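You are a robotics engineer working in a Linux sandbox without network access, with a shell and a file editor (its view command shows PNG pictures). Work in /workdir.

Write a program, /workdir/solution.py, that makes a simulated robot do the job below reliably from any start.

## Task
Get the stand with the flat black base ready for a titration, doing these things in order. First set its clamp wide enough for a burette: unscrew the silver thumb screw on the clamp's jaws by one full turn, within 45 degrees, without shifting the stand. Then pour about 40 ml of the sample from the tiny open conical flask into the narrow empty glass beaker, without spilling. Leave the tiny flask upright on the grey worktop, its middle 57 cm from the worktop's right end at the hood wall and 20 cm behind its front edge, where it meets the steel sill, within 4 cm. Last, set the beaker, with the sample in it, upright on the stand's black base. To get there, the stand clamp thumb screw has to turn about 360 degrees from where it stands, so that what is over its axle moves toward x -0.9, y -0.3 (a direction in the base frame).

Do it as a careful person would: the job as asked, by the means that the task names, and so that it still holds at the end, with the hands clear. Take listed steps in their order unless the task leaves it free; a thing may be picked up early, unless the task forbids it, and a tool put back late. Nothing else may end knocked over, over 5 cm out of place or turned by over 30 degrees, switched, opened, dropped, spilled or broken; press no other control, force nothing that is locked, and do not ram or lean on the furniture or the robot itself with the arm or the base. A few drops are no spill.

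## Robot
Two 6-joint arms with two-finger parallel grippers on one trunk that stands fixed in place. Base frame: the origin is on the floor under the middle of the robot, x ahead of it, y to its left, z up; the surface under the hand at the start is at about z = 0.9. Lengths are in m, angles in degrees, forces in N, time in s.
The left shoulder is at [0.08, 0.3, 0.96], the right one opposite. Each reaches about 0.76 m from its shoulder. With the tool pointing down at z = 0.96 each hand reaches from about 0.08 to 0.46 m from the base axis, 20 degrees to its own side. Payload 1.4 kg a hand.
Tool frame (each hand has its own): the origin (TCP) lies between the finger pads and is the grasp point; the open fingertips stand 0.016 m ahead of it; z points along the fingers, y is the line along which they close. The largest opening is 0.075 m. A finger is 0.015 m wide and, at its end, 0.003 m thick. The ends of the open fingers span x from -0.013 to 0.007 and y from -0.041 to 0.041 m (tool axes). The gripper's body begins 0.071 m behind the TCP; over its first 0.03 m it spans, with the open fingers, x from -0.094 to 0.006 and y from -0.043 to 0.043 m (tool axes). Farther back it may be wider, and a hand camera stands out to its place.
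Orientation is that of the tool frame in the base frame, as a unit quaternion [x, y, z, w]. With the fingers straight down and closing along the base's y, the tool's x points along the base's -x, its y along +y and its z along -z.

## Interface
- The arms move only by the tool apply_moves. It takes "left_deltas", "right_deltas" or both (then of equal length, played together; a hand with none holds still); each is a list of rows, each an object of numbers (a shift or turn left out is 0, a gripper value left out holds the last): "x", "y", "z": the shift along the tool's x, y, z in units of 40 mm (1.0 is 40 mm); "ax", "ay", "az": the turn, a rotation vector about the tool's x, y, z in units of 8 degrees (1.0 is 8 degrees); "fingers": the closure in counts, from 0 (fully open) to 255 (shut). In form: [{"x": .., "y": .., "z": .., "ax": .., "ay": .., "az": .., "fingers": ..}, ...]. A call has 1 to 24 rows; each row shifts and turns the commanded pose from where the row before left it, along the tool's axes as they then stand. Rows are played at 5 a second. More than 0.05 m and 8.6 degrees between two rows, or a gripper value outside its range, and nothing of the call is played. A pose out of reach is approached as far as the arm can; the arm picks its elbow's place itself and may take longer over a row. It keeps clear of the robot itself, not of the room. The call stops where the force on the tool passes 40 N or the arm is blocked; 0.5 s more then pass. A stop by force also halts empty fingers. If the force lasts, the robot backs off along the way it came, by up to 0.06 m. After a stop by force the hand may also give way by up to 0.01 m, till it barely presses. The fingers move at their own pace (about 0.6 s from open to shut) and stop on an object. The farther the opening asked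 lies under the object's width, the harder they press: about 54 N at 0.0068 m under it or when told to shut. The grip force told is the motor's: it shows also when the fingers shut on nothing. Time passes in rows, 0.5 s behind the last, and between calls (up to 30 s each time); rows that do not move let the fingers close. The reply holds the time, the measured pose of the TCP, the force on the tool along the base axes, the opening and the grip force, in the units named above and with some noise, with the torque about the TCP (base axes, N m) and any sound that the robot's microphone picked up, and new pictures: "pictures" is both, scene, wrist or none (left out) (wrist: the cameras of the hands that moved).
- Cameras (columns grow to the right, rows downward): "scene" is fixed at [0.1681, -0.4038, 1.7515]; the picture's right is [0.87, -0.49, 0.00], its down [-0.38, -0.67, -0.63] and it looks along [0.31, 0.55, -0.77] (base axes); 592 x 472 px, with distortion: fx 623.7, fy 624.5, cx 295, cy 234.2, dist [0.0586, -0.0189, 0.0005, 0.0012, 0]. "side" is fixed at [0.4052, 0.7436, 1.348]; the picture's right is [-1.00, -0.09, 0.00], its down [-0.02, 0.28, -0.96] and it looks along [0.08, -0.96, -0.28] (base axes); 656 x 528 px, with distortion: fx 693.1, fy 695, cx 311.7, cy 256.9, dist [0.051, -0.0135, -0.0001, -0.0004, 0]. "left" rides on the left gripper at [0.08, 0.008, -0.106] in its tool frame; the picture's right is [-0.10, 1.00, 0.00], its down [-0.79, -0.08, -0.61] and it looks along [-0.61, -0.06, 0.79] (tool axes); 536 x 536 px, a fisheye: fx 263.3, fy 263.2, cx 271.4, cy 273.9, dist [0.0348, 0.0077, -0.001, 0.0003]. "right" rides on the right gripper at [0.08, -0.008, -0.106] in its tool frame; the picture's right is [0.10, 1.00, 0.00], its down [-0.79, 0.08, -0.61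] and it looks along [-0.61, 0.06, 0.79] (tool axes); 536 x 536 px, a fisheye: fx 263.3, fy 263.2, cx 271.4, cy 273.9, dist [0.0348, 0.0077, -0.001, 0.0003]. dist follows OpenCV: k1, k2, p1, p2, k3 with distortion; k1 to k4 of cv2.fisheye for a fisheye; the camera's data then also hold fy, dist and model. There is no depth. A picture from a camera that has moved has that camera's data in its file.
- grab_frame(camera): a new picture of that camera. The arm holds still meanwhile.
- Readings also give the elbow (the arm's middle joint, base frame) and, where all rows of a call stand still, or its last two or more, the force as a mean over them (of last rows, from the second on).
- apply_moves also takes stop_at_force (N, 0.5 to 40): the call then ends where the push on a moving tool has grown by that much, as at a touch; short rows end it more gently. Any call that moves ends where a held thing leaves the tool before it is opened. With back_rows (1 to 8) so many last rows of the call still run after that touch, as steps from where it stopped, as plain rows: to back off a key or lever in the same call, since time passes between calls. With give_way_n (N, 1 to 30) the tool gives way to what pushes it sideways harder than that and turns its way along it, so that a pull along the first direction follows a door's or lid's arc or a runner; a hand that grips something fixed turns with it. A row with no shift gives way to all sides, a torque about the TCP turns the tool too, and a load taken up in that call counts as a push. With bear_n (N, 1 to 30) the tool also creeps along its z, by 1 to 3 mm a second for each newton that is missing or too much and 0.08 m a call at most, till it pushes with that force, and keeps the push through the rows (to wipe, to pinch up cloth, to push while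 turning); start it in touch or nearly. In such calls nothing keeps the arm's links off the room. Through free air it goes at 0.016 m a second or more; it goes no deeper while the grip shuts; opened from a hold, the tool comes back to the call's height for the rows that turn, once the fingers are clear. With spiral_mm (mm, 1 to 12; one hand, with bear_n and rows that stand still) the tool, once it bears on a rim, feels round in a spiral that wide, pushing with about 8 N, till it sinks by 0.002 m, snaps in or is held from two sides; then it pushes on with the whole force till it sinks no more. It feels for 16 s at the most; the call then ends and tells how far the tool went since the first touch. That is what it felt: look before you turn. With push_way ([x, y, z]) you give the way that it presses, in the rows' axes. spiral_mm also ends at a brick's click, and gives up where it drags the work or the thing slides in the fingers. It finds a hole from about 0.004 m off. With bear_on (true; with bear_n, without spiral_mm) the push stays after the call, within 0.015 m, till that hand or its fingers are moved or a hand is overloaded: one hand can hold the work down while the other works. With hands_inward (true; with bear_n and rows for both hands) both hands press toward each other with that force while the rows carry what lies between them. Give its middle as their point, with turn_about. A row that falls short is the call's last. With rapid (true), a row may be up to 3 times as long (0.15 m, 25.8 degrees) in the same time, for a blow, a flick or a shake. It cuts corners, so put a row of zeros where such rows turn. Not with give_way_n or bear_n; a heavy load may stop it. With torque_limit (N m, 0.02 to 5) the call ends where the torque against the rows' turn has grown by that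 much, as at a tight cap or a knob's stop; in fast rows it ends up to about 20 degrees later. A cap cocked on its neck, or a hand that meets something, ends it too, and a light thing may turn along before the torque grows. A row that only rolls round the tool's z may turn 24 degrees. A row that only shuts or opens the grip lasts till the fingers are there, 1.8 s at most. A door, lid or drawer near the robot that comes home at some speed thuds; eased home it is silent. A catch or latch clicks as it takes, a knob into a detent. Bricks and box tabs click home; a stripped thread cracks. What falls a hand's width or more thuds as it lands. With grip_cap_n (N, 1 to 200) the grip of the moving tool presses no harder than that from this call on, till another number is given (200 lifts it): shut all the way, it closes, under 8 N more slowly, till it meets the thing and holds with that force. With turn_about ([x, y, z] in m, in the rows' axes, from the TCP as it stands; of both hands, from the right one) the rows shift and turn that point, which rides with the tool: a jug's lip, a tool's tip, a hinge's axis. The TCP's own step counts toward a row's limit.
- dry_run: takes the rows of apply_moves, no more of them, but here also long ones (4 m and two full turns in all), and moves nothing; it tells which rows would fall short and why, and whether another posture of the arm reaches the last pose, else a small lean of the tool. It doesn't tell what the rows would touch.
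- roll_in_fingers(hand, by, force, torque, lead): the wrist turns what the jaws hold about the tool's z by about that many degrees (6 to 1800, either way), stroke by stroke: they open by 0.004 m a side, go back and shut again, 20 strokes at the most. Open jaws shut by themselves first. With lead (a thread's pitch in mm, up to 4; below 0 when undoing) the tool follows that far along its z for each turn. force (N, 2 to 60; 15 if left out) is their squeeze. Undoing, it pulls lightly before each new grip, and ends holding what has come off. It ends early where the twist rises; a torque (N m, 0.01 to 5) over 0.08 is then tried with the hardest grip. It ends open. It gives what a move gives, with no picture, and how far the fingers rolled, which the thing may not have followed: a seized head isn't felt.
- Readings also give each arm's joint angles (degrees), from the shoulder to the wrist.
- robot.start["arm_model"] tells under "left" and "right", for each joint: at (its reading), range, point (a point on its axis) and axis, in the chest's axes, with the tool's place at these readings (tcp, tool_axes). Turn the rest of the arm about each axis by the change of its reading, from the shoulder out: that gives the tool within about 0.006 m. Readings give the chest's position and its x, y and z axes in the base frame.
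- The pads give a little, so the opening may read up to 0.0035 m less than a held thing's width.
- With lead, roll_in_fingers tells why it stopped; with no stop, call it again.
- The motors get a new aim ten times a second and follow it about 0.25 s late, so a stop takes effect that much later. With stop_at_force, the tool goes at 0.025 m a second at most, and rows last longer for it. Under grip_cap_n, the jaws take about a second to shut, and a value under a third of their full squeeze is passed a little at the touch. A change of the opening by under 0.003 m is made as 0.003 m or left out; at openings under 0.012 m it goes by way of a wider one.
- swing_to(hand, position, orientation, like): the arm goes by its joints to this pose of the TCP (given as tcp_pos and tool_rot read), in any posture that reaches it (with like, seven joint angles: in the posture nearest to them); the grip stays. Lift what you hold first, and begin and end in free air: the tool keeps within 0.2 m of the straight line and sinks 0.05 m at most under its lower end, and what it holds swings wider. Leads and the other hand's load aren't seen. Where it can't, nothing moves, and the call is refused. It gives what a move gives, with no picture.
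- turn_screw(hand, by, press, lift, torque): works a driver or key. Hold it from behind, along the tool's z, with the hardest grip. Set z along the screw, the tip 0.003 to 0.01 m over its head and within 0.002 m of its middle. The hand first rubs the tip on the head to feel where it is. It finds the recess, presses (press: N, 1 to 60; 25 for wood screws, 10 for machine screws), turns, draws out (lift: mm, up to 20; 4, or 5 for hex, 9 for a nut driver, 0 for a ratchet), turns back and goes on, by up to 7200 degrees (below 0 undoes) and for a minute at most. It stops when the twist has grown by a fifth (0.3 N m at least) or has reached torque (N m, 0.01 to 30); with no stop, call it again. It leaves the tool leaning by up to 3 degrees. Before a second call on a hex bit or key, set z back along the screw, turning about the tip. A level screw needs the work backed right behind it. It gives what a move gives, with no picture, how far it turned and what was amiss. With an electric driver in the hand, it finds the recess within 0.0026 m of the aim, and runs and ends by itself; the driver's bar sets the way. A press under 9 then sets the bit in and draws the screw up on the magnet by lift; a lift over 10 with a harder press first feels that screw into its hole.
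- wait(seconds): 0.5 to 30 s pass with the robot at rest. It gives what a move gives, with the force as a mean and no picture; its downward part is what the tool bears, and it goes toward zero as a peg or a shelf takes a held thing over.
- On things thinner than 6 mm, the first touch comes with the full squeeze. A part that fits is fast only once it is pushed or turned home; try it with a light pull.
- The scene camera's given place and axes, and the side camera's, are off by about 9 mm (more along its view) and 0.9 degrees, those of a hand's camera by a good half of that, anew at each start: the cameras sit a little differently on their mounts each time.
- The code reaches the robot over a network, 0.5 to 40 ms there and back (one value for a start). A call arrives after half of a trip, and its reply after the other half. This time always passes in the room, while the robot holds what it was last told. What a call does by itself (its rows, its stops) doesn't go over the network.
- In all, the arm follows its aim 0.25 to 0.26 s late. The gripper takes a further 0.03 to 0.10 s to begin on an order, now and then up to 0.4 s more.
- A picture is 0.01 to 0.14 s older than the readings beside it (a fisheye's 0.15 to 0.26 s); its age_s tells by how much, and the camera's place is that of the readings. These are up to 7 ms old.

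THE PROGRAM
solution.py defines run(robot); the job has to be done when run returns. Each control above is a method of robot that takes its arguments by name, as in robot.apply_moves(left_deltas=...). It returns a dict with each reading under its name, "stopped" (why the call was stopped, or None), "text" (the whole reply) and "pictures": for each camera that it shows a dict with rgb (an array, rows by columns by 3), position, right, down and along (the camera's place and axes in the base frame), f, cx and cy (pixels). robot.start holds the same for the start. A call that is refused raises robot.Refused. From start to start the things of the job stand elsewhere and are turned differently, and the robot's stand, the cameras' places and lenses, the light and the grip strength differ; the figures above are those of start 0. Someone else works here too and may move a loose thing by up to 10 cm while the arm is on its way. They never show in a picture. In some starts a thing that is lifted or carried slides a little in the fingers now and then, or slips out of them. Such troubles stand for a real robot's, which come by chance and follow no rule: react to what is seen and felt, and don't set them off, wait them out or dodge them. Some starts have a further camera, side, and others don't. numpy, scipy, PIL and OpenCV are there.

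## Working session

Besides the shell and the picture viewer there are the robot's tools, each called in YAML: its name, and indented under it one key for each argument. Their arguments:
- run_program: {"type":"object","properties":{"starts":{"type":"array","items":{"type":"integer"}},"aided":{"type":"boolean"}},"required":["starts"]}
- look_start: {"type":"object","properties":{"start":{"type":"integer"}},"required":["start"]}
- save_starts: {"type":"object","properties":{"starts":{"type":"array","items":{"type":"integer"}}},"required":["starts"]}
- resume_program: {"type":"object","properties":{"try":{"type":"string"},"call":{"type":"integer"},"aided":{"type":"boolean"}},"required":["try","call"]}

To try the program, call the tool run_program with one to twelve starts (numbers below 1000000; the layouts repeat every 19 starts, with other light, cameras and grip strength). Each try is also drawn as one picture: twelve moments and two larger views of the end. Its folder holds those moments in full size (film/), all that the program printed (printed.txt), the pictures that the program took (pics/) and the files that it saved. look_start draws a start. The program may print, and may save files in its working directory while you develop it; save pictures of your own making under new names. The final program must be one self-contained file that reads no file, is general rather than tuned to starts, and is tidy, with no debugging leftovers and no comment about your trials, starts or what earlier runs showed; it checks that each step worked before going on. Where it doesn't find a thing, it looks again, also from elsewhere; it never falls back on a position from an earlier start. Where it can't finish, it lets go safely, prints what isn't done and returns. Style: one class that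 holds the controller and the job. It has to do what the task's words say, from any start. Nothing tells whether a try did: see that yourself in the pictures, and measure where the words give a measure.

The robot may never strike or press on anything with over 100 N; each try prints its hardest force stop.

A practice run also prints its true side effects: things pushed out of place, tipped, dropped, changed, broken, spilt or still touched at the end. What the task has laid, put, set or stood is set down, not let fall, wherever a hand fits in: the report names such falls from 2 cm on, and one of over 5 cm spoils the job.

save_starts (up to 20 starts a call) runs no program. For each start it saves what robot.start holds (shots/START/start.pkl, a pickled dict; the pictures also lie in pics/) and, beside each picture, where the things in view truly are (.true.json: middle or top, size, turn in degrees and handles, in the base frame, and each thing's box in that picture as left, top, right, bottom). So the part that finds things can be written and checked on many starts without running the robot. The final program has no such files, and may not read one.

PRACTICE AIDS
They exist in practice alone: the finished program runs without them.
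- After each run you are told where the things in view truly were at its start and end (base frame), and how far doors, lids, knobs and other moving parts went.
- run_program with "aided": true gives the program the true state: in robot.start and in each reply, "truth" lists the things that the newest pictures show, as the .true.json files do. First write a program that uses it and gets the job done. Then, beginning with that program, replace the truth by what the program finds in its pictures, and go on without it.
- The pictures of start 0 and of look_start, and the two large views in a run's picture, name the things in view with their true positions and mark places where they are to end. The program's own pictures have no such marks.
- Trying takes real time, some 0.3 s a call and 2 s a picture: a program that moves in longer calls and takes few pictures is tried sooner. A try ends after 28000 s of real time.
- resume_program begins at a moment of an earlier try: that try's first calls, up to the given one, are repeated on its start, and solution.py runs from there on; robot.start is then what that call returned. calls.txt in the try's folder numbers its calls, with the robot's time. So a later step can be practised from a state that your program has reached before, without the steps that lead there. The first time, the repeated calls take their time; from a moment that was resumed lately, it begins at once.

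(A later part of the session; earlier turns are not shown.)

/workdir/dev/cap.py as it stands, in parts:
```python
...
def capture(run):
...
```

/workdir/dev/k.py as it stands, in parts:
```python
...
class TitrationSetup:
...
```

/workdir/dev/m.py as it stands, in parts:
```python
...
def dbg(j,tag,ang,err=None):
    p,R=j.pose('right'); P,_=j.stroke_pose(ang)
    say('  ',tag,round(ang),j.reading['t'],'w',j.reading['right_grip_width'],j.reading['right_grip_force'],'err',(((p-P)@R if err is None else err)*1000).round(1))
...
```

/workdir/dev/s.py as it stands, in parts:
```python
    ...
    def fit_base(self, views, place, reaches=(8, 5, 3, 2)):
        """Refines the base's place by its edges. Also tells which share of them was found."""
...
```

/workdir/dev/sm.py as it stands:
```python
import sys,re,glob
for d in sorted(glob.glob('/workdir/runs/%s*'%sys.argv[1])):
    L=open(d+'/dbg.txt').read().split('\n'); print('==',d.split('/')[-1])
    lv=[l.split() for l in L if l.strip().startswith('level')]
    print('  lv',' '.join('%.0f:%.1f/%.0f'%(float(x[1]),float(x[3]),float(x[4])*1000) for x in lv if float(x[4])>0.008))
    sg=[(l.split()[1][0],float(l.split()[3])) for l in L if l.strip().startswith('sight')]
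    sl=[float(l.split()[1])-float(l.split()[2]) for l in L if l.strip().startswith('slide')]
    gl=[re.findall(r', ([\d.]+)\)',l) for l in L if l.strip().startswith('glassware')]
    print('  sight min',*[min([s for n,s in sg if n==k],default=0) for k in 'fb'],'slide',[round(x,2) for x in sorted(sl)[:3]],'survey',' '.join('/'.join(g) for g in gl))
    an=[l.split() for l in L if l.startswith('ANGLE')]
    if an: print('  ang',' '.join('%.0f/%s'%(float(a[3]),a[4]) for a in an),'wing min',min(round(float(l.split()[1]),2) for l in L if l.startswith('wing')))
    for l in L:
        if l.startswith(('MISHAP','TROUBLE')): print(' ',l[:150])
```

```bash
cd /workdir/dev; export OMP_NUM_THREADS=1; python3 sm.py 023; for s in 201 203; do echo == $s; grep -n -E "slide|MISHAP|grip|down|glassware" ../runs/023_start$s/dbg.txt | awk '{$1=$1};1' | cut -c1-110 | head -90 | paste -sd'|' | cut -c1-4500; done; cat t62.py
```

```text
== 023_start200
  lv 90:11.2/9 92:14.5/24 94:18.8/17 95:19.0/17 96:18.2/22 98:18.0/21 99:18.0/22 101:20.0/22 102:19.0/19 103:21.0/18 50:21.2/23
  sight min 0.267 0.272 slide [0.06, 0.06, 0.07] survey 0.31/0.31 0.29/0.32 0.31/0.3
  ang 140/None 195/None 250/None 320/None 365/None wing min 0.58
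== 023_start201
  lv 92:13.0/19 50:14.8/30 65:14.5/29 68:14.8/26 71:12.8/26 74:12.2/24 77:13.5/24 80:14.0/26 83:13.0/26 86:14.2/24 88:15.2/25 90:13.2/29 92:15.5/21 94:14.0/24 96:14.5/21 98:13.0/21 100:18.8/15 101:19.2/17 102:18.2/19 104:19.2/17 105:17.8/16 106:22.5/16 50:21.2/27
  sight min 0.231 0.197 slide [-0.23, -0.22, 0.01] survey 0.28/0.3 0.28/0.29 0.28/0.3 0.25/0.31 0.26/0.31 0.27/0.28
  ang 140/None 200/None 320/None 360/None wing min 0.59
  MISHAP the flask has slid in the fingers 385.5 
  MISHAP the flask has slid in the fingers 450.9 
== 023_start202
  lv 90:10.5/10 92:14.2/29 94:17.8/30 96:19.2/26 97:16.5/26 99:18.8/27 100:21.2/23 50:20.5/29
  sight min 0.279 0.287 slide [-0.05, 0.03, 0.07] survey 0.27/0.32 0.27/0.33 0.28/0.3
  ang 140/None 190/None 320/None 365/None wing min 0.63
== 023_start203
  lv 68:25.8/9 74:24.2/9 90:10.5/9 92:11.5/14 94:14.2/23 50:16.2/31 64:15.5/26 67:14.0/28 70:16.0/25 73:16.0/25 76:14.2/26 78:14.5/24 82:14.0/25 84:14.8/24 88:15.0/25 90:15.0/24 92:15.0/24 94:16.5/20 96:19.0/21 97:19.5/22 98:20.2/28 98:20.8/23 50:21.0/31
  sight min 0.279 0.197 slide [0.02, 0.04, 0.04] survey 0.33/0.32 0.3/0.31 0.29/0.33 0.32/0.32
  ang 140/None 195/None 325/None 340/None 355/None wing min 0.62
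  MISHAP the flask has slid in the fingers 399.7 
== 023_start204
  lv 83:26.2/10 88:9.2/15 90:12.5/14 92:13.5/16 94:18.5/18 95:16.8/16 97:19.5/17 98:20.8/17 50:20.0/28
  sight min 0.26 0.251 slide [0.08, 0.08, 0.1] survey 0.31/0.3 0.28/0.29 0.26/0.32
  ang 90/None 135/None 190/None 320/None 355/None wing min 0.57
== 023_start205
  lv 94:13.5/26 96:15.8/26 98:19.2/26 99:19.8/25 100:19.8/26 100:20.8/24 50:19.2/32
  sight min 0.277 0.275 slide [0.07, 0.08, 0.08] survey 0.3/0.34 0.31/0.34 0.32/0.34
  ang 140/None 195/None 320/None 360/None wing min 0.53
== 201
34: glassware 3 ('flask', array([0.537, 0.124, 0.894]), 0.28) ('beaker', array([0.479, 0.03 , 0.897]), 0.3)|45: grip 0.0274 29.0 [ 0.0766 -0. 0.043 ]|46: slide 0.267 0.096 [ 2. 0. -2.]|50: slide 0.261 0.094 [ 4. 0. -3.]|52: slide 0.303 0.112 [ 4. 0. -3.]|54: slide 0.302 0.114 [ 4. 0. -3.]|56: slide 0.282 0.103 [ 4. 0. -2.]|58: slide 0.29 0.12 [ 6. 0. -4.]|62: slide 0.274 0.122 [ 8. 1. -5.]|66: slide 0.269 0.137 [ 6. 0. -4.]|70: slide 0.263 0.127 [ 6. 0. -4.]|74: slide 0.265 0.158 [ 8. 1. -4.]|78: slide 0.252 0.146 [ 6. 0. -4.]|82: slide 0.264 0.158 [ 8. 1. -4.]|86: slide 0.242 0.146 [ 8. 0. -4.]|90: slide 0.236 0.17 [12. -2. -8.]|94: slide 0.264 0.168 [ 4. 0. -2.]|98: slide 0.259 0.182 [ 4. 1. -2.]|102: slide 0.244 0.2 [ 4. 0. -2.]|106: slide 0.227 0.221 [12. 0. -7.]|108:MISHAP the flask has slid in the fingers 385.5|109: down 0.3 25.0|110: down -0.9 18.8|111: down -0.9 13.8|112: down -0.6 9.0|113: down -0.8 3.9|114: down 0.2 -0.2|115: down -0.1 -5.4|116: down 0.9 -9.4|117: down 3.6 -11.7|118: down 8.6 -11.7|122: glassware 3 ('flask', array([0.511, 0.109, 0.895]), 0.28) ('beaker', array([0.479, 0.031, 0.897]), 0.29)|132: grip 0.027 29.1 [ 0.0763 -0. 0.0428]|133: slide 0.31 0.135 [ 4. 1. -3.]|137: slide 0.106 0.321 [ 4.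 0. -32.]|139: slide 0.366 0.222 [ 4. 0. -2.]|141: slide 0.374 0.239 [ 4. 0. -2.]|143:MISHAP the flask has slid in the fingers 450.9|144: down -1.0 24.4|145: down 1.7 22.1|146: down 1.2 16.6|147: down -0.6 9.7|148: down -0.3 5.1|149: down 0.7 1.1|150: down 1.2 -3.4|151: down 5.9 -3.8|152: down 10.5 -4.1|156: glassware 3 ('flask', array([0.512, 0.109, 0.894]), 0.28) ('beaker', array([0.479, 0.03 , 0.896]), 0.3)|166: grip 0.027 30.1 [ 0.0755 -0. 0.0437]|167: slide 0.301 0.105 [ 6. 0. -4.]|171: slide 0.338 0.11 [ 8. -1. -4.]|173: slide 0.333 0.115 [ 8. 1. -4.]|175: slide 0.28 0.1 [ 8. 0. -2.]|177: slide 0.298 0.091 [12. -2. -3.]|181: slide 0.276 0.1 [12. 0. -3.]|185: slide 0.297 0.117 [12. 0. -2.]|189: slide 0.279 0.117 [10. 0. -1.]|193: slide 0.293 0.124 [10. 0. -1.]|197: slide 0.312 0.137 [12. 0. -3.]|201: slide 0.28 0.14 [10. 0. -1.]|205: slide 0.259 0.121 [10. 0. -1.]|209: slide 0.236 0.156 [10. -1. -1.]|213: slide 0.215 0.156 [10. 0. -1.]|217: slide 0.233 0.168 [12. 0. -1.]|221: slide 0.266 0.177 [10. 0. -1.]|225: slide 0.276 0.197 [12. 0. -4.]|229: slide 0.256 0.195 [-2. -1. -4.]|233: slide 0.243 0.175 [ 6. 0. -6.]|237: slide 0.294 0.15 [12. 0. -4.]|241: slide 0.297 0.15 [12. 0. -4.]|245: slide 0.309 0.154 [12. 0. -4.]|249: slide 0.303 0.157 [12. 0. -3.]|253: slide 0.295 0.16 [12. 0. -2.]|257: slide 0.313 0.125 [12. 0. -2.]|261: slide 0.288 0.093 [12. -2. -1.]|266: slide 0.269 0.101 [12. 1. -1.]|268: slide 0.286 0.084 [12. 0. 0.]|269: slide 0.283 0.091 [12. 1. -1.]|270: slide 0.261 0.085 [12. 0. 0.]|271: down -1.4 13.7|272: down 0.9 11.1|273: down 1.2 6.3|274: down 2.3 2.4|275: down 5.1 0.2|276: down 10.3 0.5|280: glassware 3 ('flask', array([0.669, 0.072, 0.892]), 0.25) ('beaker', array([0.481, 0.028, 0.894]), 0.31)|287: grip 0.0274 28.7 [ 0.0848 -0. 0.0422]|288: slide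 0.25 0.095 [ 6. 0. -3.]|290: slide 0.097 0.331 [ 8. -1. -24.]|291: down 2.4 -5.1
== 203
38: glassware 3 ('flask', array([0.439, 0.109, 0.893]), 0.33) ('beaker', array([0.473, 0.014, 0.896]), 0.32)|48: grip 0.0284 31.0 [0.0731 0. 0.0426]|49: slide 0.319 0.115 [4. 0. 0.]|53: slide 0.315 0.101 [4. 0. 0.]|55: slide 0.305 0.09 [4. 0. 0.]|57: slide 0.279 0.1 [4. 0. 0.]|59: slide 0.269 0.108 [ 4. -1. 0.]|63: slide 0.264 0.102 [ 2. -1. 0.]|67: slide 0.252 0.131 [ 6. 1. -1.]|71: slide 0.295 0.137 [ 8. 0. -2.]|75: slide 0.282 0.154 [ 8. 0. -2.]|79: slide 0.277 0.16 [ 8. 0. -2.]|83: slide 0.285 0.15 [ 8. 0. -2.]|87: slide 0.258 0.165 [ 8. 0. -3.]|91: slide 0.253 0.188 [ 8. 0. -3.]|95: slide 0.261 0.187 [ 8. 0. -3.]|99: slide 0.286 0.216 [ 8. 0. -3.]|103: slide 0.264 0.219 [ 8. -1. -2.]|107: slide 0.272 0.233 [ 6. -1. -2.]|111: slide 0.256 0.237 [ 8. 0. -2.]|113:MISHAP the flask has slid in the fingers 399.7|114: down 1.8 24.9|115: down -1.3 16.9|116: down -1.7 11.4|117: down -2.0 6.1|118: down -0.5 2.6|119: down -1.5 -3.4|120: down -1.7 -8.5|121: down -0.7 -12.5|122: down 4.2 -12.7|123: down 9.0 -12.9|127: glassware 3 ('flask', array([0.462, 0.092, 0.895]), 0.3) ('beaker', array([0.474, 0.014, 0.897]), 0.31)|137: grip 0.0271 31.6 [ 0.0743 -0. 0.0431]|138: slide 0.321 0.102 [ 4. 0. -1.]|142: slide 0.275 0.102 [10. 2. -4.]|144: slide 0.28 0.096 [ 4. 0. -1.]|146: slide 0.297 0.113 [ 4. 0. -1.]|148: slide 0.263 0.112 [ 2. -1. -2.]|152: slide 0.261 0.121 [12. 2. -6.]|156: slide 0.257 0.148 [12. 3. -6.]|160: slide 0.278 0.159 [ 2. 0. -2.]|164: slide 0.271 0.168 [12. -2. -6.]|168: slide 0.274 0.161 [12. 3. -6.]|172: slide 0.271 0.169 [12. -2. -5.]|176: slide 0.287 0.202 [ 8. -1. -3.]|180: slide 0.287 0.214 [ 8. -1. -3.]|184: slide 0.272 0.233 [10. -1. -5.]|188: slide 0.294 0.244 [ 4. 1.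 -2.]|192: slide 0.277 0.227 [10. 2. -5.]|196: slide 0.295 0.257 [10. 2. -5.]|200: slide 0.304 0.226 [ 4. 1. -2.]|204: slide 0.291 0.198 [ 4. 1. -3.]|208: slide 0.301 0.187 [10. 2. -5.]|212: slide 0.292 0.174 [10. 2. -5.]|216: slide 0.269 0.122 [ 6. 0. -4.]|221: slide 0.246 0.155 [-2. -1. -3.]|223: slide 0.253 0.144 [-6. 0. -1.]|225: slide 0.264 0.135 [ 2. 0. -3.]|226: down -0.6 17.4|227: down -0.9 12.1|228: down -0.8 7.2|229: down 2.3 5.2|230: down 4.1 2.1|231: down 8.6 1.6|235: glassware 3 ('flask', array([0.589, 0.062, 0.891]), 0.29) ('beaker', array([0.474, 0.013, 0.896]), 0.33)|242: grip 0.0612 15.5 [0.0429 0. 0.0289]|243: slide 0.202 0.085 [0. 1. 1.]|245: slide 0.202 0.056 [0. 1. 1.]|246: slide 0.207 0.063 [0. 2. 1.]|247: slide 0.212 0.1 [0. 2. 1.]|248: down -4.0 12.4|249: down -4.0 7.3|250: down -0.6 5.8|251: down 2.0 3.3|252: down 6.2 2.6|256: glassware 3 ('flask', array([0.588, 0.062, 0.891]), 0.32) ('beaker', array([ 0.5 , -0.132, 0.916]), 0.32)
from ld import *
from cap import capture
import glob
j=TitrationSetup.__new__(TitrationSetup)
def unwrap(v,foot,r=0.0287,label=''):
    f=np.arctan2(*(v.p-foot)[1::-1]); a=f+np.radians(np.linspace(-70,70,230)); h=np.arange(0.035,-0.003,-0.000125)
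    P=foot+np.stack(np.broadcast_arrays(r*np.cos(a)[None],r*np.sin(a)[None],h[:,None]),-1)
    uv=project(v,P).astype(np.float32); im=cv2.remap(np.ascontiguousarray(v.rgb[...,::-1]),uv[...,0],uv[...,1],cv2.INTER_CUBIC)
    m=np.median(im,(0,1)); im=np.clip((im-m)*2.2+128,0,255).astype(np.uint8)
    for ml in range(0,71,10):
        y=int(round((0.035-0.0042-ml*0.0004)/0.000125)); cv2.line(im,(0,y),(12,y),(0,0,255),1); cv2.line(im,(108,y),(122,y),(0,0,255),1); cv2.putText(im,str(ml),(14,y+4),0,0.4,(0,0,255),1)
    cv2.putText(im,label,(60,14),0,0.45,(0,255,255),1); return im
T=[]
for d in sorted(sum([glob.glob('/workdir/runs/%s*/log.pkl'%a) for a in sys.argv[1:]],[])):
    run=d.split('/')[-2]; V=capture(run)['views']; ks=[i for i,v in enumerate(V) if v.held=='beaker']
    if not ks: continue
    v=V[ks[0]-1]; foot,s=j.refine_glass(BEAKER,[v,V[ks[0]-3]],v.feet['beaker'][None],0.005)
    T.append(unwrap(v,foot,label=run[9:]))
tile(T,W=1850)
```

```bash
cd /workdir/dev; export OMP_NUM_THREADS=1; grep -H "slide" ../runs/0{17,18,19,20,21,23}*/dbg.txt 2>/dev/null | awk '{d=$3-$4; if (d<0.03) print $1,$3,$4,d,$5,$6,$7,$8}' | sed 's#../runs/##; s#/dbg.txt:##'; cat cap.py; cat t44.py; python3 t62.py 023
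```

```text
019_start103 0.277 0.252 0.025 [ 6. 1. -3.]
019_start103 0.324 0.298 0.026 [ 6. 2. -4.]
019_start104 0.246 0.228 0.018 [2. 1. 0.] 
019_start105 0.247 0.224 0.023 [ 2. 0. -2.]
019_start17 0.269 0.244 0.025 [-4. 5. 2.] 
019_start53 0.075 0.307 -0.232 [ 4. -3. -23.]
020_start108 0.285 0.258 0.027 [ 6. 0. -2.]
023_start201 0.227 0.221 0.006 [12. 0. -7.] 
023_start201 0.106 0.321 -0.215 [ 4. 0. -32.]
023_start201 0.097 0.331 -0.234 [ 8. -1. -24.]
023_start202 0.174 0.225 -0.051 [ -2. -6. -16.]
023_start203 0.256 0.237 0.019 [ 8. 0. -2.]
# replay a run through its own solution.py and keep each hand view with the job's state
import sys,os,pickle,importlib.util,numpy as np,rp,time
def capture(run):
    d=rp.rundir(run); out=d+'/views.pkl'
    if os.path.exists(out): return pickle.load(open(out,'rb'))
    spec=importlib.util.spec_from_file_location('old',d+'/solution.py'); M=importlib.util.module_from_spec(spec); spec.loader.exec_module(M); M.say=lambda *a:None
    r=rp.Replay(run); j=M.TitrationSetup(r); V=[]; look=j.look
    def lk(h):
        v=look(h); v.call=r.n-1; v.tool=j.pose(h); v.truth={t['name']:t for t in j.reading.get('truth') or []}; v.t=j.reading['t']
        v.feet=dict(j.feet); v.held=j.held.name if j.held else None; v.hold=None if j.hold is None else np.array(j.hold); v.tilt=j.tilt; V.append(v); return v
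    j.look=lk
    try: j.work()
    except (rp.End,M.Trouble) as e: print('ended',repr(e))
    for v in V:
        for k in('looks','rays'): v.__dict__.pop(k,None)
    res=dict(views=V,base=j.base,corner=j.corner,start={t['name']:t for t in r.start.get('truth') or []},errors={h:(a.errors,a.mount) for h,a in j.arms.items()})
    pickle.dump(res,open(out,'wb')); return res
if __name__=='__main__':
    for run in sys.argv[1:]: t=time.time(); print(run,len(capture(run)['views']),time.time()-t)
import sys,rp,cv2,numpy as np
from vw import tile
r=rp.Replay(sys.argv[1]); T=[]
for i in map(int,sys.argv[2:]):
    p=list(r.L[i][2]['pictures'].values())[0]; im=np.ascontiguousarray(np.asarray(p['rgb'])[...,::-1]); im=cv2.rotate(im,cv2.ROTATE_180); cv2.putText(im,str(i),(5,20),0,0.7,(0,255,255),2); T.append(im)
tile(T,W=1620)
Done; the beaker shows about 42 ml.
Beginning the step anew, since the flask has slid in the fingers.
Beginning the step anew, since the flask has slid in the fingers.
Done; the beaker shows about 42 ml.
Done; the beaker shows about 40 ml.
Beginning the step anew, since the flask has slid in the fingers.
Done; the beaker shows about 42 ml.
Done; the beaker shows about 39 ml.
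Done; the beaker shows about 37 ml.
```

View /workdir/pics/a.png

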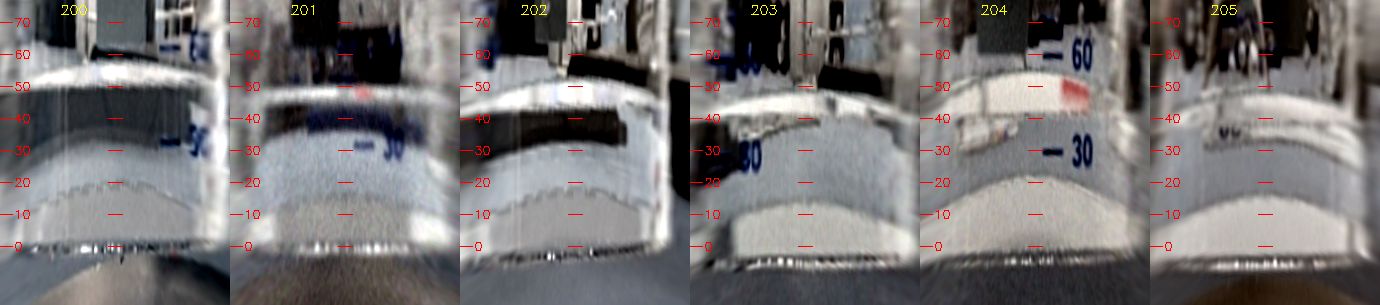

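View /workdir/runs/023_start201/film.png

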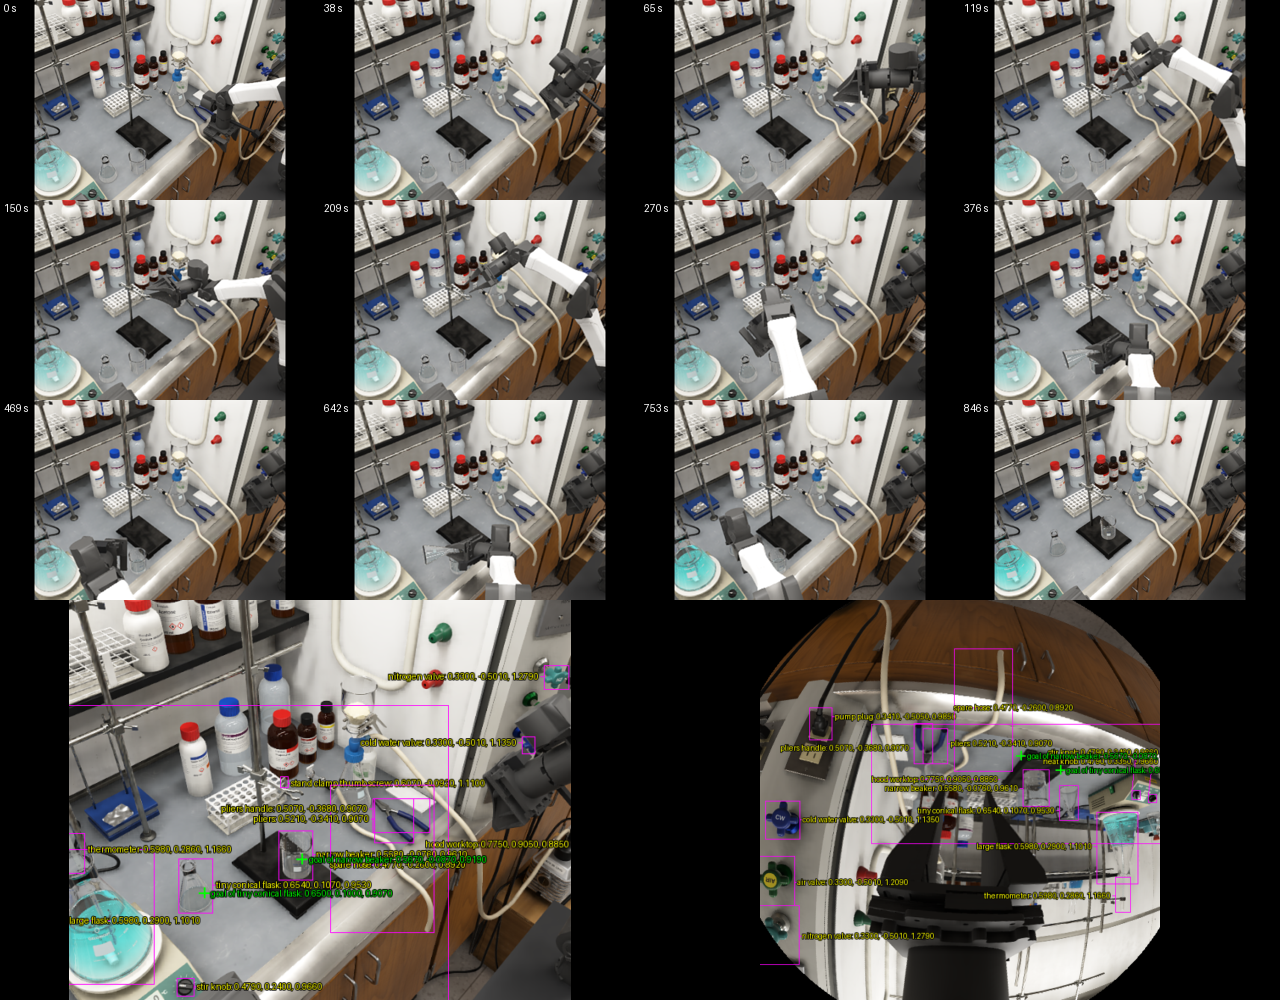

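```bash
cd /workdir/dev; grep -n -B8 -A22 "0.174 0.225" ../runs/023_start202/dbg.txt | cut -c1-150; sed -n '280,320p' ../runs/023_start201/dbg.txt | cut -c1-150
```

```text
145-      sight beaker 1.0 0.352 [-2.  0.  1.]
146-      sight beaker 1.0 0.327 [-5.  3.  0.]
147-      miss [-2.5  3.4 -4.3] [0.5 0.  1.4]
148-      miss [ 1.6 -0.2 -0.9] [-1.   2.1 -1.2]
149-      sight beaker 0.88 0.357 [2. 1. 0.]
150-  grip 0.0603 17.0 [0.0406 0.     0.0292] 
151-      slide 0.2 0.108 [-2.  0.  0.]
152-    roomiest [-20.   0.   0.   0.] [40. 40. 40. 40. 40. 40. 40. 37. 31. 20.]
153:      slide 0.174 0.225 [ -2.  -6. -16.]
154-      slide 0.236 0.051 [-2. -5. -1.]
155-      slide 0.198 0.028 [-2. -4. -1.]
156-    down -11.1 7.5 
157-    down -7.3 6.3 
158-    down -2.5 6.1 
159-    down 2.3 5.9 
160-    down 7.2 5.8 
161-   view 0.0 44.0
162-   view 0.0 32.0
163-   view 0.0 32.0
164-  glassware 3 ('flask', array([0.601, 0.011, 0.887]), 0.28) ('beaker', array([ 0.505, -0.179,  0.91 ]), 0.3) 
165-  base [ 0.5276 -0.1564  0.9077  0.0205] [ 0.526  -0.1558  0.9078  0.0401] 0.6751591273716517
  glassware 3 ('flask', array([0.669, 0.072, 0.892]), 0.25) ('beaker', array([0.481, 0.028, 0.894]), 0.31) 
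  base [ 0.5715 -0.0904  0.9124 -0.048 ] [ 0.5675 -0.0884  0.9144 -0.0478] 0.6092460895406788
    roomiest -20 [40. 40. 34. 40. 40.]
      sight flask 0.89 0.301 [ 5.  1. -1.]
      sight flask 1.0 0.32 [ 4.  1. -2.]
      miss [-1.9  0.8 -2.9] [ 0.5 -1.4  1.4]
      sight flask 1.0 0.277 [ 4.  0. -2.]
  grip 0.0274 28.7 [ 0.0848 -0.      0.0422] 
      slide 0.25 0.095 [ 6.  0. -3.]
    roomiest [-20.   0.   0.   0.] [40. 40. 40. 40. 40. 40. 40. 40. 40. 38.]
      slide 0.097 0.331 [  8.  -1. -24.]
    down 2.4 -5.1 
    down 7.1 -5.4 
   view 0.0 48.0
   view 0.0 32.0
   view 0.0 48.0
  glassware 3 ('flask', array([0.653, 0.078, 0.892]), 0.26) ('beaker', array([0.481, 0.028, 0.894]), 0.31) 
  base [ 0.5715 -0.0904  0.9124 -0.048 ] [ 0.5678 -0.0885  0.9141 -0.047 ] 0.6153724056550827
    roomiest 0 [40. 37. 24.  6. 10.]
      sight beaker 1.0 0.309 [-1.  2.  1.]
      sight beaker 1.0 0.292 [1. 1. 2.]
      miss [-0.3 -0.9  0.6] [-0.6 -0.9 -0.3]
      sight beaker 0.89 0.32 [-2.  2.  1.]
  grip 0.0605 18.8 [ 0.0402 -0.      0.0267] 
      slide 0.189 0.085 [0. 1. 2.]
    roomiest [-20.     0.05   0.    -0.5 ] [18. 31. 36. 40. 34. 27. 22. 22. 23. 18.]
      slide 0.196 0.044 [2. 0. 2.]
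      slide 0.231 0.051 [2. 1. 2.]
      slide 0.21 0.071 [2. 0. 2.]
      slide 0.2 0.089 [6. 2. 3.]
    down -1.1 19.1 
    down -0.6 14.5 
    down -2.1 8.0 
    down -1.4 3.7 
    down 2.1 2.2 
    down 6.6 1.8 
   view 0.0 44.0
   view 0.0 32.0
   view 0.0 36.0
  glassware 3 ('flask', array([0.655, 0.078, 0.892]), 0.27) ('beaker', array([ 0.555, -0.102,  0.913]), 0.28) 
  base [ 0.5715 -0.0904  0.9124 -0.048 ] [ 0.5732 -0.0922  0.9121 -0.0346] 0.7395443094187769
```

```bash
cd /workdir/dev; export OMP_NUM_THREADS=1; cat t43.py; tail -42 ../runs/023_start202/calls.txt | cut -c1-170 | head -32
```

```text
import sys,pickle,numpy as np,rp
r=rp.Replay(sys.argv[1]); a,b=int(sys.argv[2]),int(sys.argv[3]); rep=dict(r.start)
for i,(n,kw,rr) in enumerate(r.L):
    rep.update(rr)
    if a<=i<b:
        T={t['name']:t for t in rep.get('truth') or []}
        s=' '.join('%s%s/%s'%(k[0],t['centre'],t['tilt']) for k in('tiny conical flask','narrow beaker') if (t:=T.get(k)))
        if n=='grab_frame': print(i,'pic',s); continue
        print(i,n[:5],len(kw.get('left_deltas',[])),rep['t'],rep['left_tcp_pos'],rep['left_grip_width'],rep['left_grip_force'],rep['left_contact_force'],s,rep['stopped'] or '', [l for l in rep['text'].split('\n') if 'sound' in l.lower() or 'heard' in l.lower()] or '')
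295 454.2 s apply_moves
296 456.9 s apply_moves
297 458.2 s apply_moves
298 461.0 s apply_moves
299 462.0 s wait
300 462.0 s grab_frame
301 463.8 s apply_moves
302 464.8 s wait
303 466.8 s apply_moves
304 467.8 s wait
305 467.8 s grab_frame
306 470.7 s apply_moves
307 473.4 s apply_moves
308 474.4 s wait
309 474.4 s grab_frame
310 476.1 s apply_moves
311 478.8 s apply_moves
312 479.9 s wait
313 479.9 s grab_frame
314 482.8 s apply_moves
315 483.8 s wait
316 483.8 s grab_frame
317 485.2 s apply_moves
318 486.5 s apply_moves
319 487.8 s apply_moves
320 489.2 s apply_moves
321 490.5 s apply_moves
322 491.4 s apply_moves
323 492.4 s apply_moves
324 494.5 s apply_moves
325 496.2 s apply_moves
326 496.9 s apply_moves
```

```bash
cd /workdir/dev; export OMP_NUM_THREADS=1; python3 t43.py 023_start202 299 327 | cut -c1-200; python3 t44.py 023_start202 304 308 312 315 || true
```

```text
299 pic 
300 apply 1 463.8 [0.454, -0.0505, 0.9606] 0.0603 16.2 [-3.9, 4.4, -0.7]   
301 wait 0 464.8 [0.4542, -0.0504, 0.9606] 0.0603 17.0 [-2.1, 3.3, 0.2]   
302 apply 7 466.8 [0.4543, -0.0498, 0.9806] 0.0603 16.5 [0.0, 0.0, -3.6]   
303 wait 0 467.8 [0.4543, -0.0498, 0.9808] 0.0603 16.8 [0.0, -0.6, -3.9]   
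304 pic 
305 apply 5 470.7 [0.4525, -0.0498, 0.9979] 0.0603 16.5 [-0.5, -0.4, -3.6]   
306 apply 11 473.4 [0.4656, -0.0924, 1.0003] 0.0609 17.0 [-3.0, 4.7, -3.2]   
307 wait 0 474.4 [0.4656, -0.0924, 1.0004] 0.0609 17.4 [-2.4, 4.3, -1.6]   
308 pic 
309 apply 5 476.1 [0.4648, -0.0916, 1.0136] 0.0609 17.5 [1.1, 0.2, -2.7]   
310 apply 11 478.8 [0.4805, -0.1388, 1.0184] 0.0609 17.2 [-3.2, 5.9, -3.3]   
311 wait 0 479.9 [0.4805, -0.1389, 1.0185] 0.0609 16.7 [-4.2, 6.1, -3.2]   
312 pic 
313 apply 11 482.8 [0.494, -0.1852, 1.0211] 0.0609 17.7 [-4.6, 6.8, -3.1]   
314 wait 0 483.8 [0.4939, -0.1853, 1.0211] 0.0609 16.7 [-4.2, 6.4, -3.7]   
315 pic 
316 apply 4 485.2 [0.4934, -0.1849, 1.0049] 0.0609 17.3 [6.3, -8.0, 0.9]   
317 apply 4 486.5 [0.4935, -0.1854, 1.0037] 0.0609 17.3 [5.2, -6.7, 1.0]   
318 apply 4 487.8 [0.495, -0.1855, 1.0036] 0.0609 17.5 [5.5, -7.4, 1.1]   
319 apply 4 489.2 [0.4949, -0.186, 1.0035] 0.0609 17.4 [4.9, -7.5, 1.3]   
320 apply 4 490.5 [0.4953, -0.1877, 1.0035] 0.0609 17.2 [5.1, -5.9, 2.8]   
321 apply 2 491.4 [0.4951, -0.1879, 1.0032] 0.0609 17.0 [2.5, -2.4, 0.6]   
322 apply 1 492.4 [0.4952, -0.1878, 1.0032] 0.075 0.0 [0.9, -1.7, -0.3]   
323 apply 8 494.5 [0.4355, -0.1644, 1.0079] 0.075 0.0 [3.8, -4.4, 0.7]   
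324 apply 6 496.2 [0.4348, -0.1623, 1.0807] 0.075 0.1 [-3.6, 6.5, -2.5]   
325 apply 1 496.9 [0.4347, -0.1624, 1.0807] 0.075 0.0 [-2.8, 6.2, -1.7]   
326 apply 7 498.9 [0.5155, -0.0667, 1.0672] 0.075 0.0 [-5.7, 4.5, -3.5]   
```

View /workdir/pics/a.png

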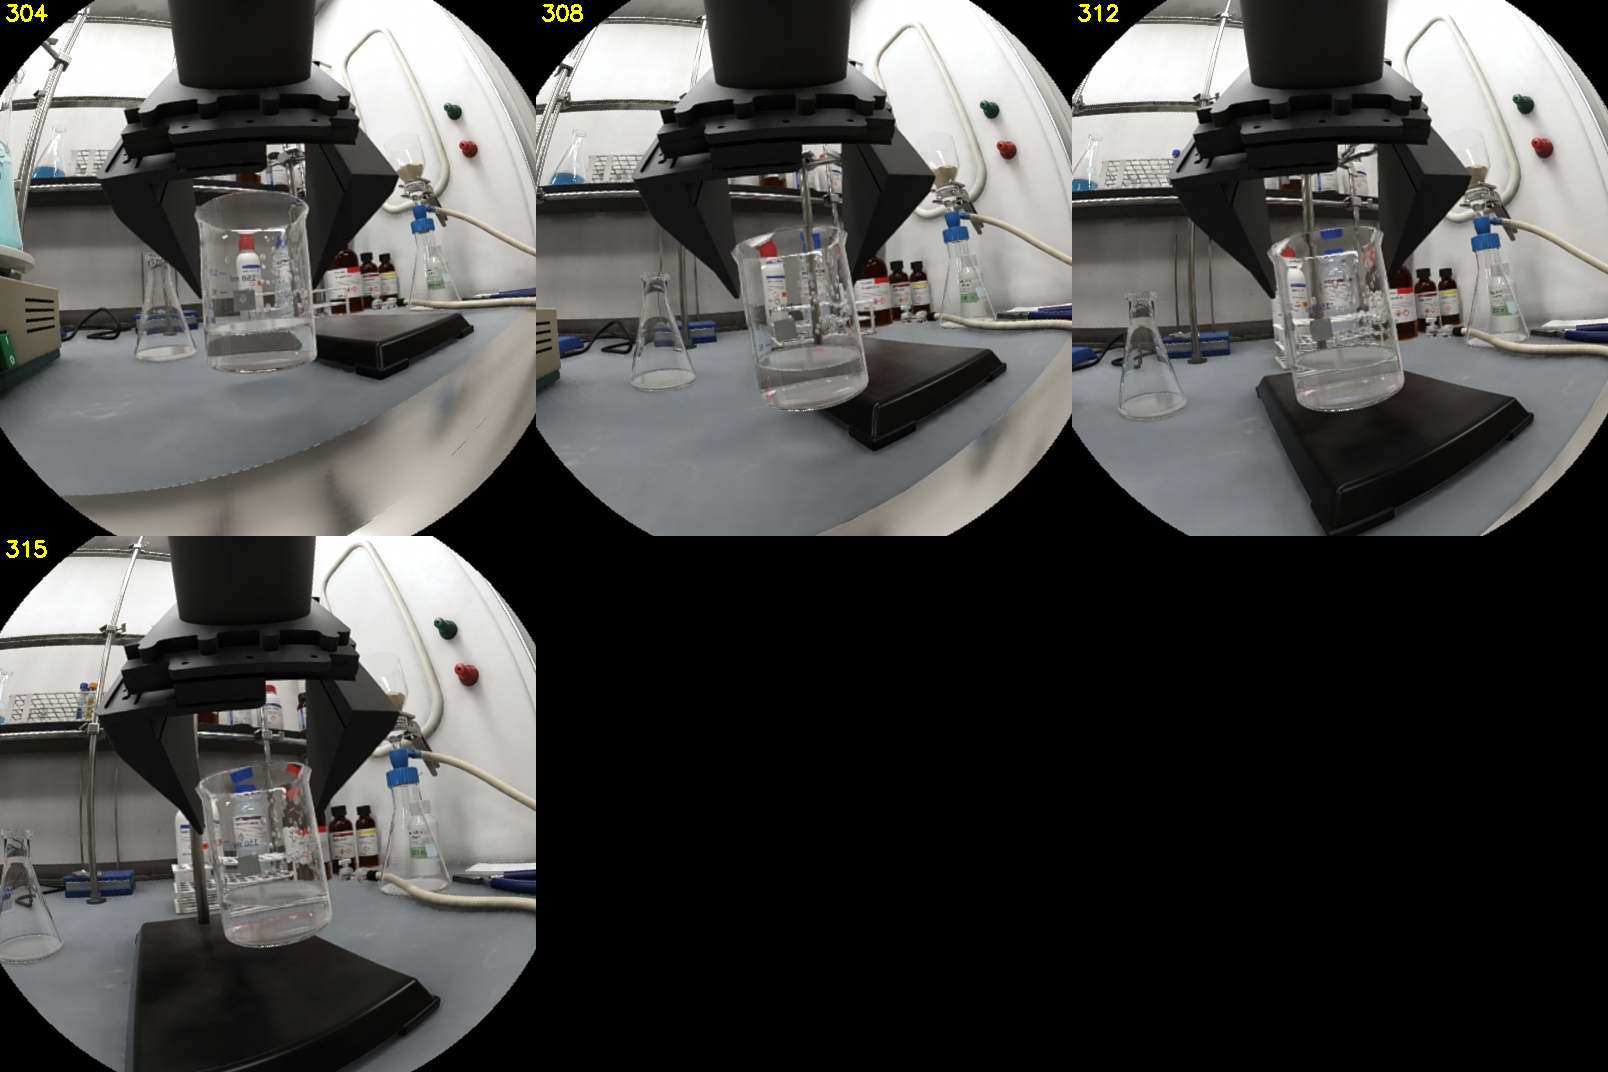

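```bash
cd /workdir/dev; python3 - <<'E'
import glob
for d in sorted(glob.glob('/workdir/runs/0*/dbg.txt')):
    if int(d.split('/')[-2][:3])<19: continue
    lv=[l.split() for l in open(d) if l.strip().startswith('level')]
    if not lv: continue
    lv=[(float(x[1]),float(x[3]),float(x[4])) for x in lv]
    first=[i for i,x in enumerate(lv) if x[0]>86][0]
    print(d.split('/')[-2],'empty max',max(x[2] for x in lv[:first]),'at50',[x[1:] for x in lv if x[0]==50],'flow min',min([x[2] for x in lv[first:] if x[0]>95] or [0]))
E
```

```text
019_start101 empty max 0.003 at50 [(24.75, 0.003), (20.0, 0.024)] flow min 0.019
019_start102 empty max 0.004 at50 [(13.25, 0.002), (19.75, 0.026)] flow min 0.013
019_start103 empty max 0.003 at50 [(18.5, 0.001), (19.0, 0.029)] flow min 0.025
019_start104 empty max 0.004 at50 [(17.0, 0.002), (19.25, 0.02)] flow min 0.021
019_start105 empty max 0.006 at50 [(25.75, 0.004), (20.0, 0.025)] flow min 0.017
019_start17 empty max 0.005 at50 [(24.75, 0.005), (21.75, 0.028)] flow min 0.023
019_start33 empty max 0.006 at50 [(27.0, 0.006), (22.0, 0.027)] flow min 0.015
019_start53 empty max 0.004 at50 [(24.0, 0.002), (20.75, 0.031)] flow min 0.022
020_start106 empty max 0.005 at50 [(25.5, 0.004), (22.0, 0.029)] flow min 0.019
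020_start107 empty max 0.002 at50 [(13.75, 0.002), (21.25, 0.029)] flow min 0.022
020_start108 empty max 0.01 at50 [(25.5, 0.008), (21.25, 0.031)] flow min 0.018
020_start109 empty max 0.006 at50 [(25.25, 0.005), (20.5, 0.026)] flow min 0.017
023_start200 empty max 0.005 at50 [(25.75, 0.002), (21.25, 0.023)] flow min 0.017
023_start201 empty max 0.006 at50 [(24.5, 0.004), (14.75, 0.03), (21.25, 0.027)] flow min 0.015
023_start202 empty max 0.002 at50 [(23.75, 0.002), (20.5, 0.029)] flow min 0.023
023_start203 empty max 0.009 at50 [(25.25, 0.008), (16.25, 0.031), (21.0, 0.031)] flow min 0.021
023_start204 empty max 0.01 at50 [(25.0, 0.005), (20.0, 0.028)] flow min 0.016
023_start205 empty max 0.002 at50 [(29.25, 0.001), (19.25, 0.032)] flow min 0.024
```

```bash
cd /workdir/dev; export OMP_NUM_THREADS=1; cat ld.py; for d in ../runs/02[023]*; do echo $(basename $d) $(grep -m1 ^wing $d/dbg.txt | cut -c1-100) $(grep -m1 ^base $d/dbg.txt | cut -c1-100) $(grep -m1 glassware $d/dbg.txt | cut -c1-110| sed 's/array//g'); done | sed -E 's/([0-9]\.[0-9]{4})[0-9]+/\1/g'; cat > t74.py <<'E'
from ld import *
from cap import capture
import glob
j=TitrationSetup.__new__(TitrationSetup)
for d in sorted(glob.glob('/workdir/runs/023*/log.pkl')):
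    run=d.split('/')[-2]; C=capture(run); V=C['views']
    print(run,[v.hand[0] for v in V[14:23]].__repr__().replace("'",""))
    far=V[16:19]
    for off in ([0,0,0,0],[0.03,0,0,0],[0,0.03,0,0],[-0.05,0.05,0,0],[0,-0.08,0,0]):
        p,s=j.fit_base(far,C['base']+off); print('   ',off,((p-C['base']-off)*1000).round(1),round(s,2))
E
python3 t74.py
```

```text
# replay a run through the present solution.py, with hooks
import sys,time,os,pickle; sys.path.insert(0,'/workdir')
from solution import *
import solution as S, rp
from vw import tile
S.say=print
def loadrun(run,groups=(16,6),fresh=False):
    """calibrated job; groups = numbers of consecutive hand views that go into calibrate (None entries skip one)"""
    r=rp.Replay(run); j=TitrationSetup(r); cache=rp.rundir(run)+'/calib%s.pkl'%'_'.join(map(str,groups))
    def nxt():
        while r.n<len(r.L) and not(r.L[r.n][0]=='grab_frame' and r.L[r.n][1]['camera'] in HANDS): j.reading.update(r.L[r.n][2]); r.n+=1
        return r.L[r.n][1]['camera'] if r.n<len(r.L) else None
    def look():
        h=nxt()
        if h is None: return None
        v=j.look(h); v.call=r.n; v.tool=j.pose(h); v.truth={t['name']:t for t in j.reading.get('truth') or []}; v.t=j.reading['t']; return v
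    if os.path.exists(cache) and not fresh:
        j.views=[look() for k in range(sum(groups))]
        A,P=pickle.load(open(cache,'rb')); j.calibrated=True
        for h in HANDS: j.arms[h].errors,j.arms[h].mount=A[h]
        for v,(p,R) in zip(j.views,P): v.p,v.R=p,R; j.blank_hand(v)
    else:
        for n in groups: j.calibrate([look() for k in range(n)])
        pickle.dump(({h:(a.errors,a.mount) for h,a in j.arms.items()},[(v.p,v.R) for v in j.views]),open(cache,'wb'))
    later=[]
    while (v:=look()): later.append(v)
    j.truth={t['name']:t for t in r.start.get('truth') or []}
    return j,later
def crop(v,P,scale,size=(310,300),pts=None,gain=1,label='',up=True):
    c=project(v,P); u=project(v,np.asarray(P)+0.001*Z)-c; ang=np.degrees(np.arctan2(u[0],-u[1])) if up else 0
    M=cv2.getRotationMatrix2D(tuple(map(float,c)),ang,scale); M[:,2]+=np.array(size)/2-c
    im=cv2.warpAffine(np.ascontiguousarray(v.rgb[...,::-1]),M,size,flags=cv2.INTER_CUBIC); im=(255*(im/255)**(1/gain)).astype(np.uint8)
    for k,Q in enumerate([] if pts is None else pts if isinstance(pts,list) else [pts]):
        for u in project(v,Q).reshape(-1,2): cv2.circle(im,tuple(np.round(M@[*u,1]).astype(int)),1,[(0,0,255),(0,255,0),(255,0,255)][k%3],-1)
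    cv2.putText(im,label,(3,14),0,0.45,(0,255,255),1)
    return im
def fingers(v):
    c=along_line(FINGER_OUTLINE+v.opening/2*Y,0.002)[0]; c=np.vstack([c,c*[1,-1,1]]); return v.tool[0]+c@v.tool[1].T
020_start106 wing 0.6543 0.6198 [-0.0005 -0.0005 0.0025] 160 base 1.2384 [ 0.5736 -0.0873 0.912 -0.0464] 0.9109 glassware 3 ('flask', ([0.537, 0.126, 0.893]), 0.29) ('beaker', ([0.481, 0.031, 0.894]), 0.33) t[0
020_start107 wing 0.6109 0.5839 [ 0.002 0.0015 -0.0005] 155 base 1.1654 [ 0.5273 -0.158 0.9093 0.021 ] 0.9179 glassware 3 ('flask', ([0.476, 0.056, 0.889]), 0.29) ('beaker', ([ 0.459, -0.036, 0.893]), 0.32)
020_start108 wing 0.6059 0.5767 [-0.002 -0.0005 0.002 ] 160 base 1.2287 [ 0.5195 -0.1159 0.9122 -0.002 ] 0.8903 glassware 3 ('flask', ([0.439, 0.108, 0.894]), 0.32) ('beaker', ([0.473, 0.012, 0.896]), 0.31) t[0
020_start109 wing 0.6056 0.5702 [0. 0.0005 0.0015] 160 base 1.2851 [ 0.5223 -0.1862 0.9101 -0.0488] 0.9095 glassware 3 ('flask', ([0.486, 0.038, 0.888]), 0.3) ('beaker', ([ 0.51 , -0.054, 0.891]), 0.28) t
022_start114 wing 0.6625 0.6108 [-0.003 -0.001 0.0015] 165 base 1.2082 [ 0.5195 -0.062 0.9133 0.0029] 0.9074
022_start115 wing 0.6710 0.6370 [-0.002 -0.0015 0.0025] 160 base 1.1637 [ 0.5717 -0.1189 0.9106 -0.0115] 0.8830
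022_start116 wing 0.6608 0.6218 [-0.001 -0.001 0.002] 160 base 1.2994 [ 0.5727 -0.0392 0.9132 -0.0573] 0.9161
022_start118 wing 0.5984 0.5569 [ 0.0005 -0.0015 0.003 ] 160 base 1.2749 [ 0.5248 -0.17 0.9116 -0.0168] 0.8962
022_start122 wing 0.6397 0.5984 [ 0.0025 0.001 -0.0015] 160 base 1.2282 [ 0.5345 -0.157 0.911 0.0098] 0.9362
022_start125 wing 0.6146 0.5710 [-0.0005 0. 0.0045] 160 base 1.1737 [ 0.5716 -0.0891 0.9122 -0.05 ] 0.9089
023_start200 wing 0.6219 0.5724 [0.0005 0.001 0.0015] 160 base 1.1215 [ 0.5769 -0.1208 0.9129 -0.0071] 0.9089 glassware 3 ('flask', ([0.543, 0.091, 0.893]), 0.31) ('beaker', ([ 0.481, -0.004, 0.896]), 0.31)
023_start201 wing 0.6416 0.5995 [-0.002 -0.001 0.004] 160 base 1.1947 [ 0.5715 -0.0904 0.9124 -0.048 ] 0.9046 glassware 3 ('flask', ([0.537, 0.124, 0.894]), 0.28) ('beaker', ([0.479, 0.03 , 0.897]), 0.3)
023_start202 wing 0.6771 0.6411 [ 0.002 -0.0005 0.0005] 160 base 1.2011 [ 0.5276 -0.1564 0.9077 0.0205] 0.9252 glassware 3 ('flask', ([0.477, 0.055, 0.888]), 0.27) ('beaker', ([ 0.461, -0.037, 0.891]), 0.32)
023_start203 wing 0.6607 0.6254 [-0.002 -0.0005 0. ] 160 base 1.2119 [ 0.5195 -0.1142 0.9135 0.0028] 0.9006 glassware 3 ('flask', ([0.439, 0.109, 0.893]), 0.33) ('beaker', ([0.473, 0.014, 0.896]), 0.32)
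023_start204 wing 0.6403 0.5920 [-0.001 -0.001 0.0015] 160 base 1.2692 [ 0.523 -0.1849 0.9112 -0.049 ] 0.8899 glassware 3 ('flask', ([0.485, 0.038, 0.889]), 0.31) ('beaker', ([ 0.508, -0.052, 0.892]), 0.3)
023_start205 wing 0.5964 0.5679 [ 0. -0.002 0.003] 160 base 1.2344 [ 0.5281 -0.0789 0.9143 -0.0309] 0.9168 glassware 3 ('flask', ([0.538, 0.139, 0.893]), 0.3) ('beaker', ([0.439, 0.081, 0.896]), 0.34)
023_start200 [r, r, r, r, r, r, r, r, r]
    [0, 0, 0, 0] [ 0.1  2.2  0.2 -9.4] 0.88
    [0.03, 0, 0, 0] [ -3.9   2.5  -0.9 -14.9] 0.43
    [0, 0.03, 0, 0] [-0.3 -3.7  0.6 18.6] 0.5
    [-0.05, 0.05, 0, 0] [-8.6 -6.   3.4 27.7] 0.1
    [0, -0.08, 0, 0] [-1.7  1.6  1.5 -7.4] 0.29
023_start201 [r, r, r, r, r, r, r, r, r]
    [0, 0, 0, 0] [-2.7 -1.6  1.6 -8.6] 0.87
    [0.03, 0, 0, 0] [ -2.9  -3.4   1.2 -21.7] 0.41
    [0, 0.03, 0, 0] [-1.9 -6.5  1.7 18.9] 0.47
    [-0.05, 0.05, 0, 0] [ -2.2  -2.4   4.  -83.2] 0.04
    [0, -0.08, 0, 0] [ -8.1  -0.1   2.5 -15. ] 0.24
023_start202 [r, r, r, r, r, r, r, r, r]
    [0, 0, 0, 0] [ -1.1   1.5   0.5 -11.2] 0.86
    [0.03, 0, 0, 0] [ -4.4   1.8   0.  -19.1] 0.47
    [0, 0.03, 0, 0] [-1.9 -9.2  0.7  7.6] 0.49
    [-0.05, 0.05, 0, 0] [ -8.4 -10.4   8.9 -27.7] 0.13
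    [0, -0.08, 0, 0] [ -1.8   3.6   1.  -59.2] 0.27
023_start203 [r, r, r, r, r, r, r, r, r]
    [0, 0, 0, 0] [-1.4  0.5  0.7 -6.2] 0.9
    [0.03, 0, 0, 0] [ -6.    0.2   0.6 -13.5] 0.45
    [0, 0.03, 0, 0] [-1.9 -5.   0.9 20.4] 0.5
    [-0.05, 0.05, 0, 0] [-9.4 -5.6  0.5 22.2] 0.12
    [0, -0.08, 0, 0] [ -2.9   2.6   1.1 -16.5] 0.28
023_start204 [r, r, r, r, r, r, r, r, r]
    [0, 0, 0, 0] [ -2.8  -1.1   0.3 -14.6] 0.85
    [0.03, 0, 0, 0] [ -0.1  -2.5  -1.1 -21.7] 0.43
    [0, 0.03, 0, 0] [-2.3 -8.3  1.   8.8] 0.45
    [-0.05, 0.05, 0, 0] [ -5.1  -8.9   8.8 -51.3] 0.09
    [0, -0.08, 0, 0] [-8.6 -1.1  1.9 -4.2] 0.22
023_start205 [r, r, r, r, r, r, r, r, r]
    [0, 0, 0, 0] [-0.6 -0.4  1.  -8.3] 0.86
    [0.03, 0, 0, 0] [ -3.9  -1.7   1.  -18.6] 0.41
    [0, 0.03, 0, 0] [-0.3 -6.2  1.2 17.7] 0.5
    [-0.05, 0.05, 0, 0] [ -3.3  -7.8   5.1 -56.5] 0.07
    [0, -0.08, 0, 0] [ -5.1   0.6   1.8 -24.4] 0.28
```

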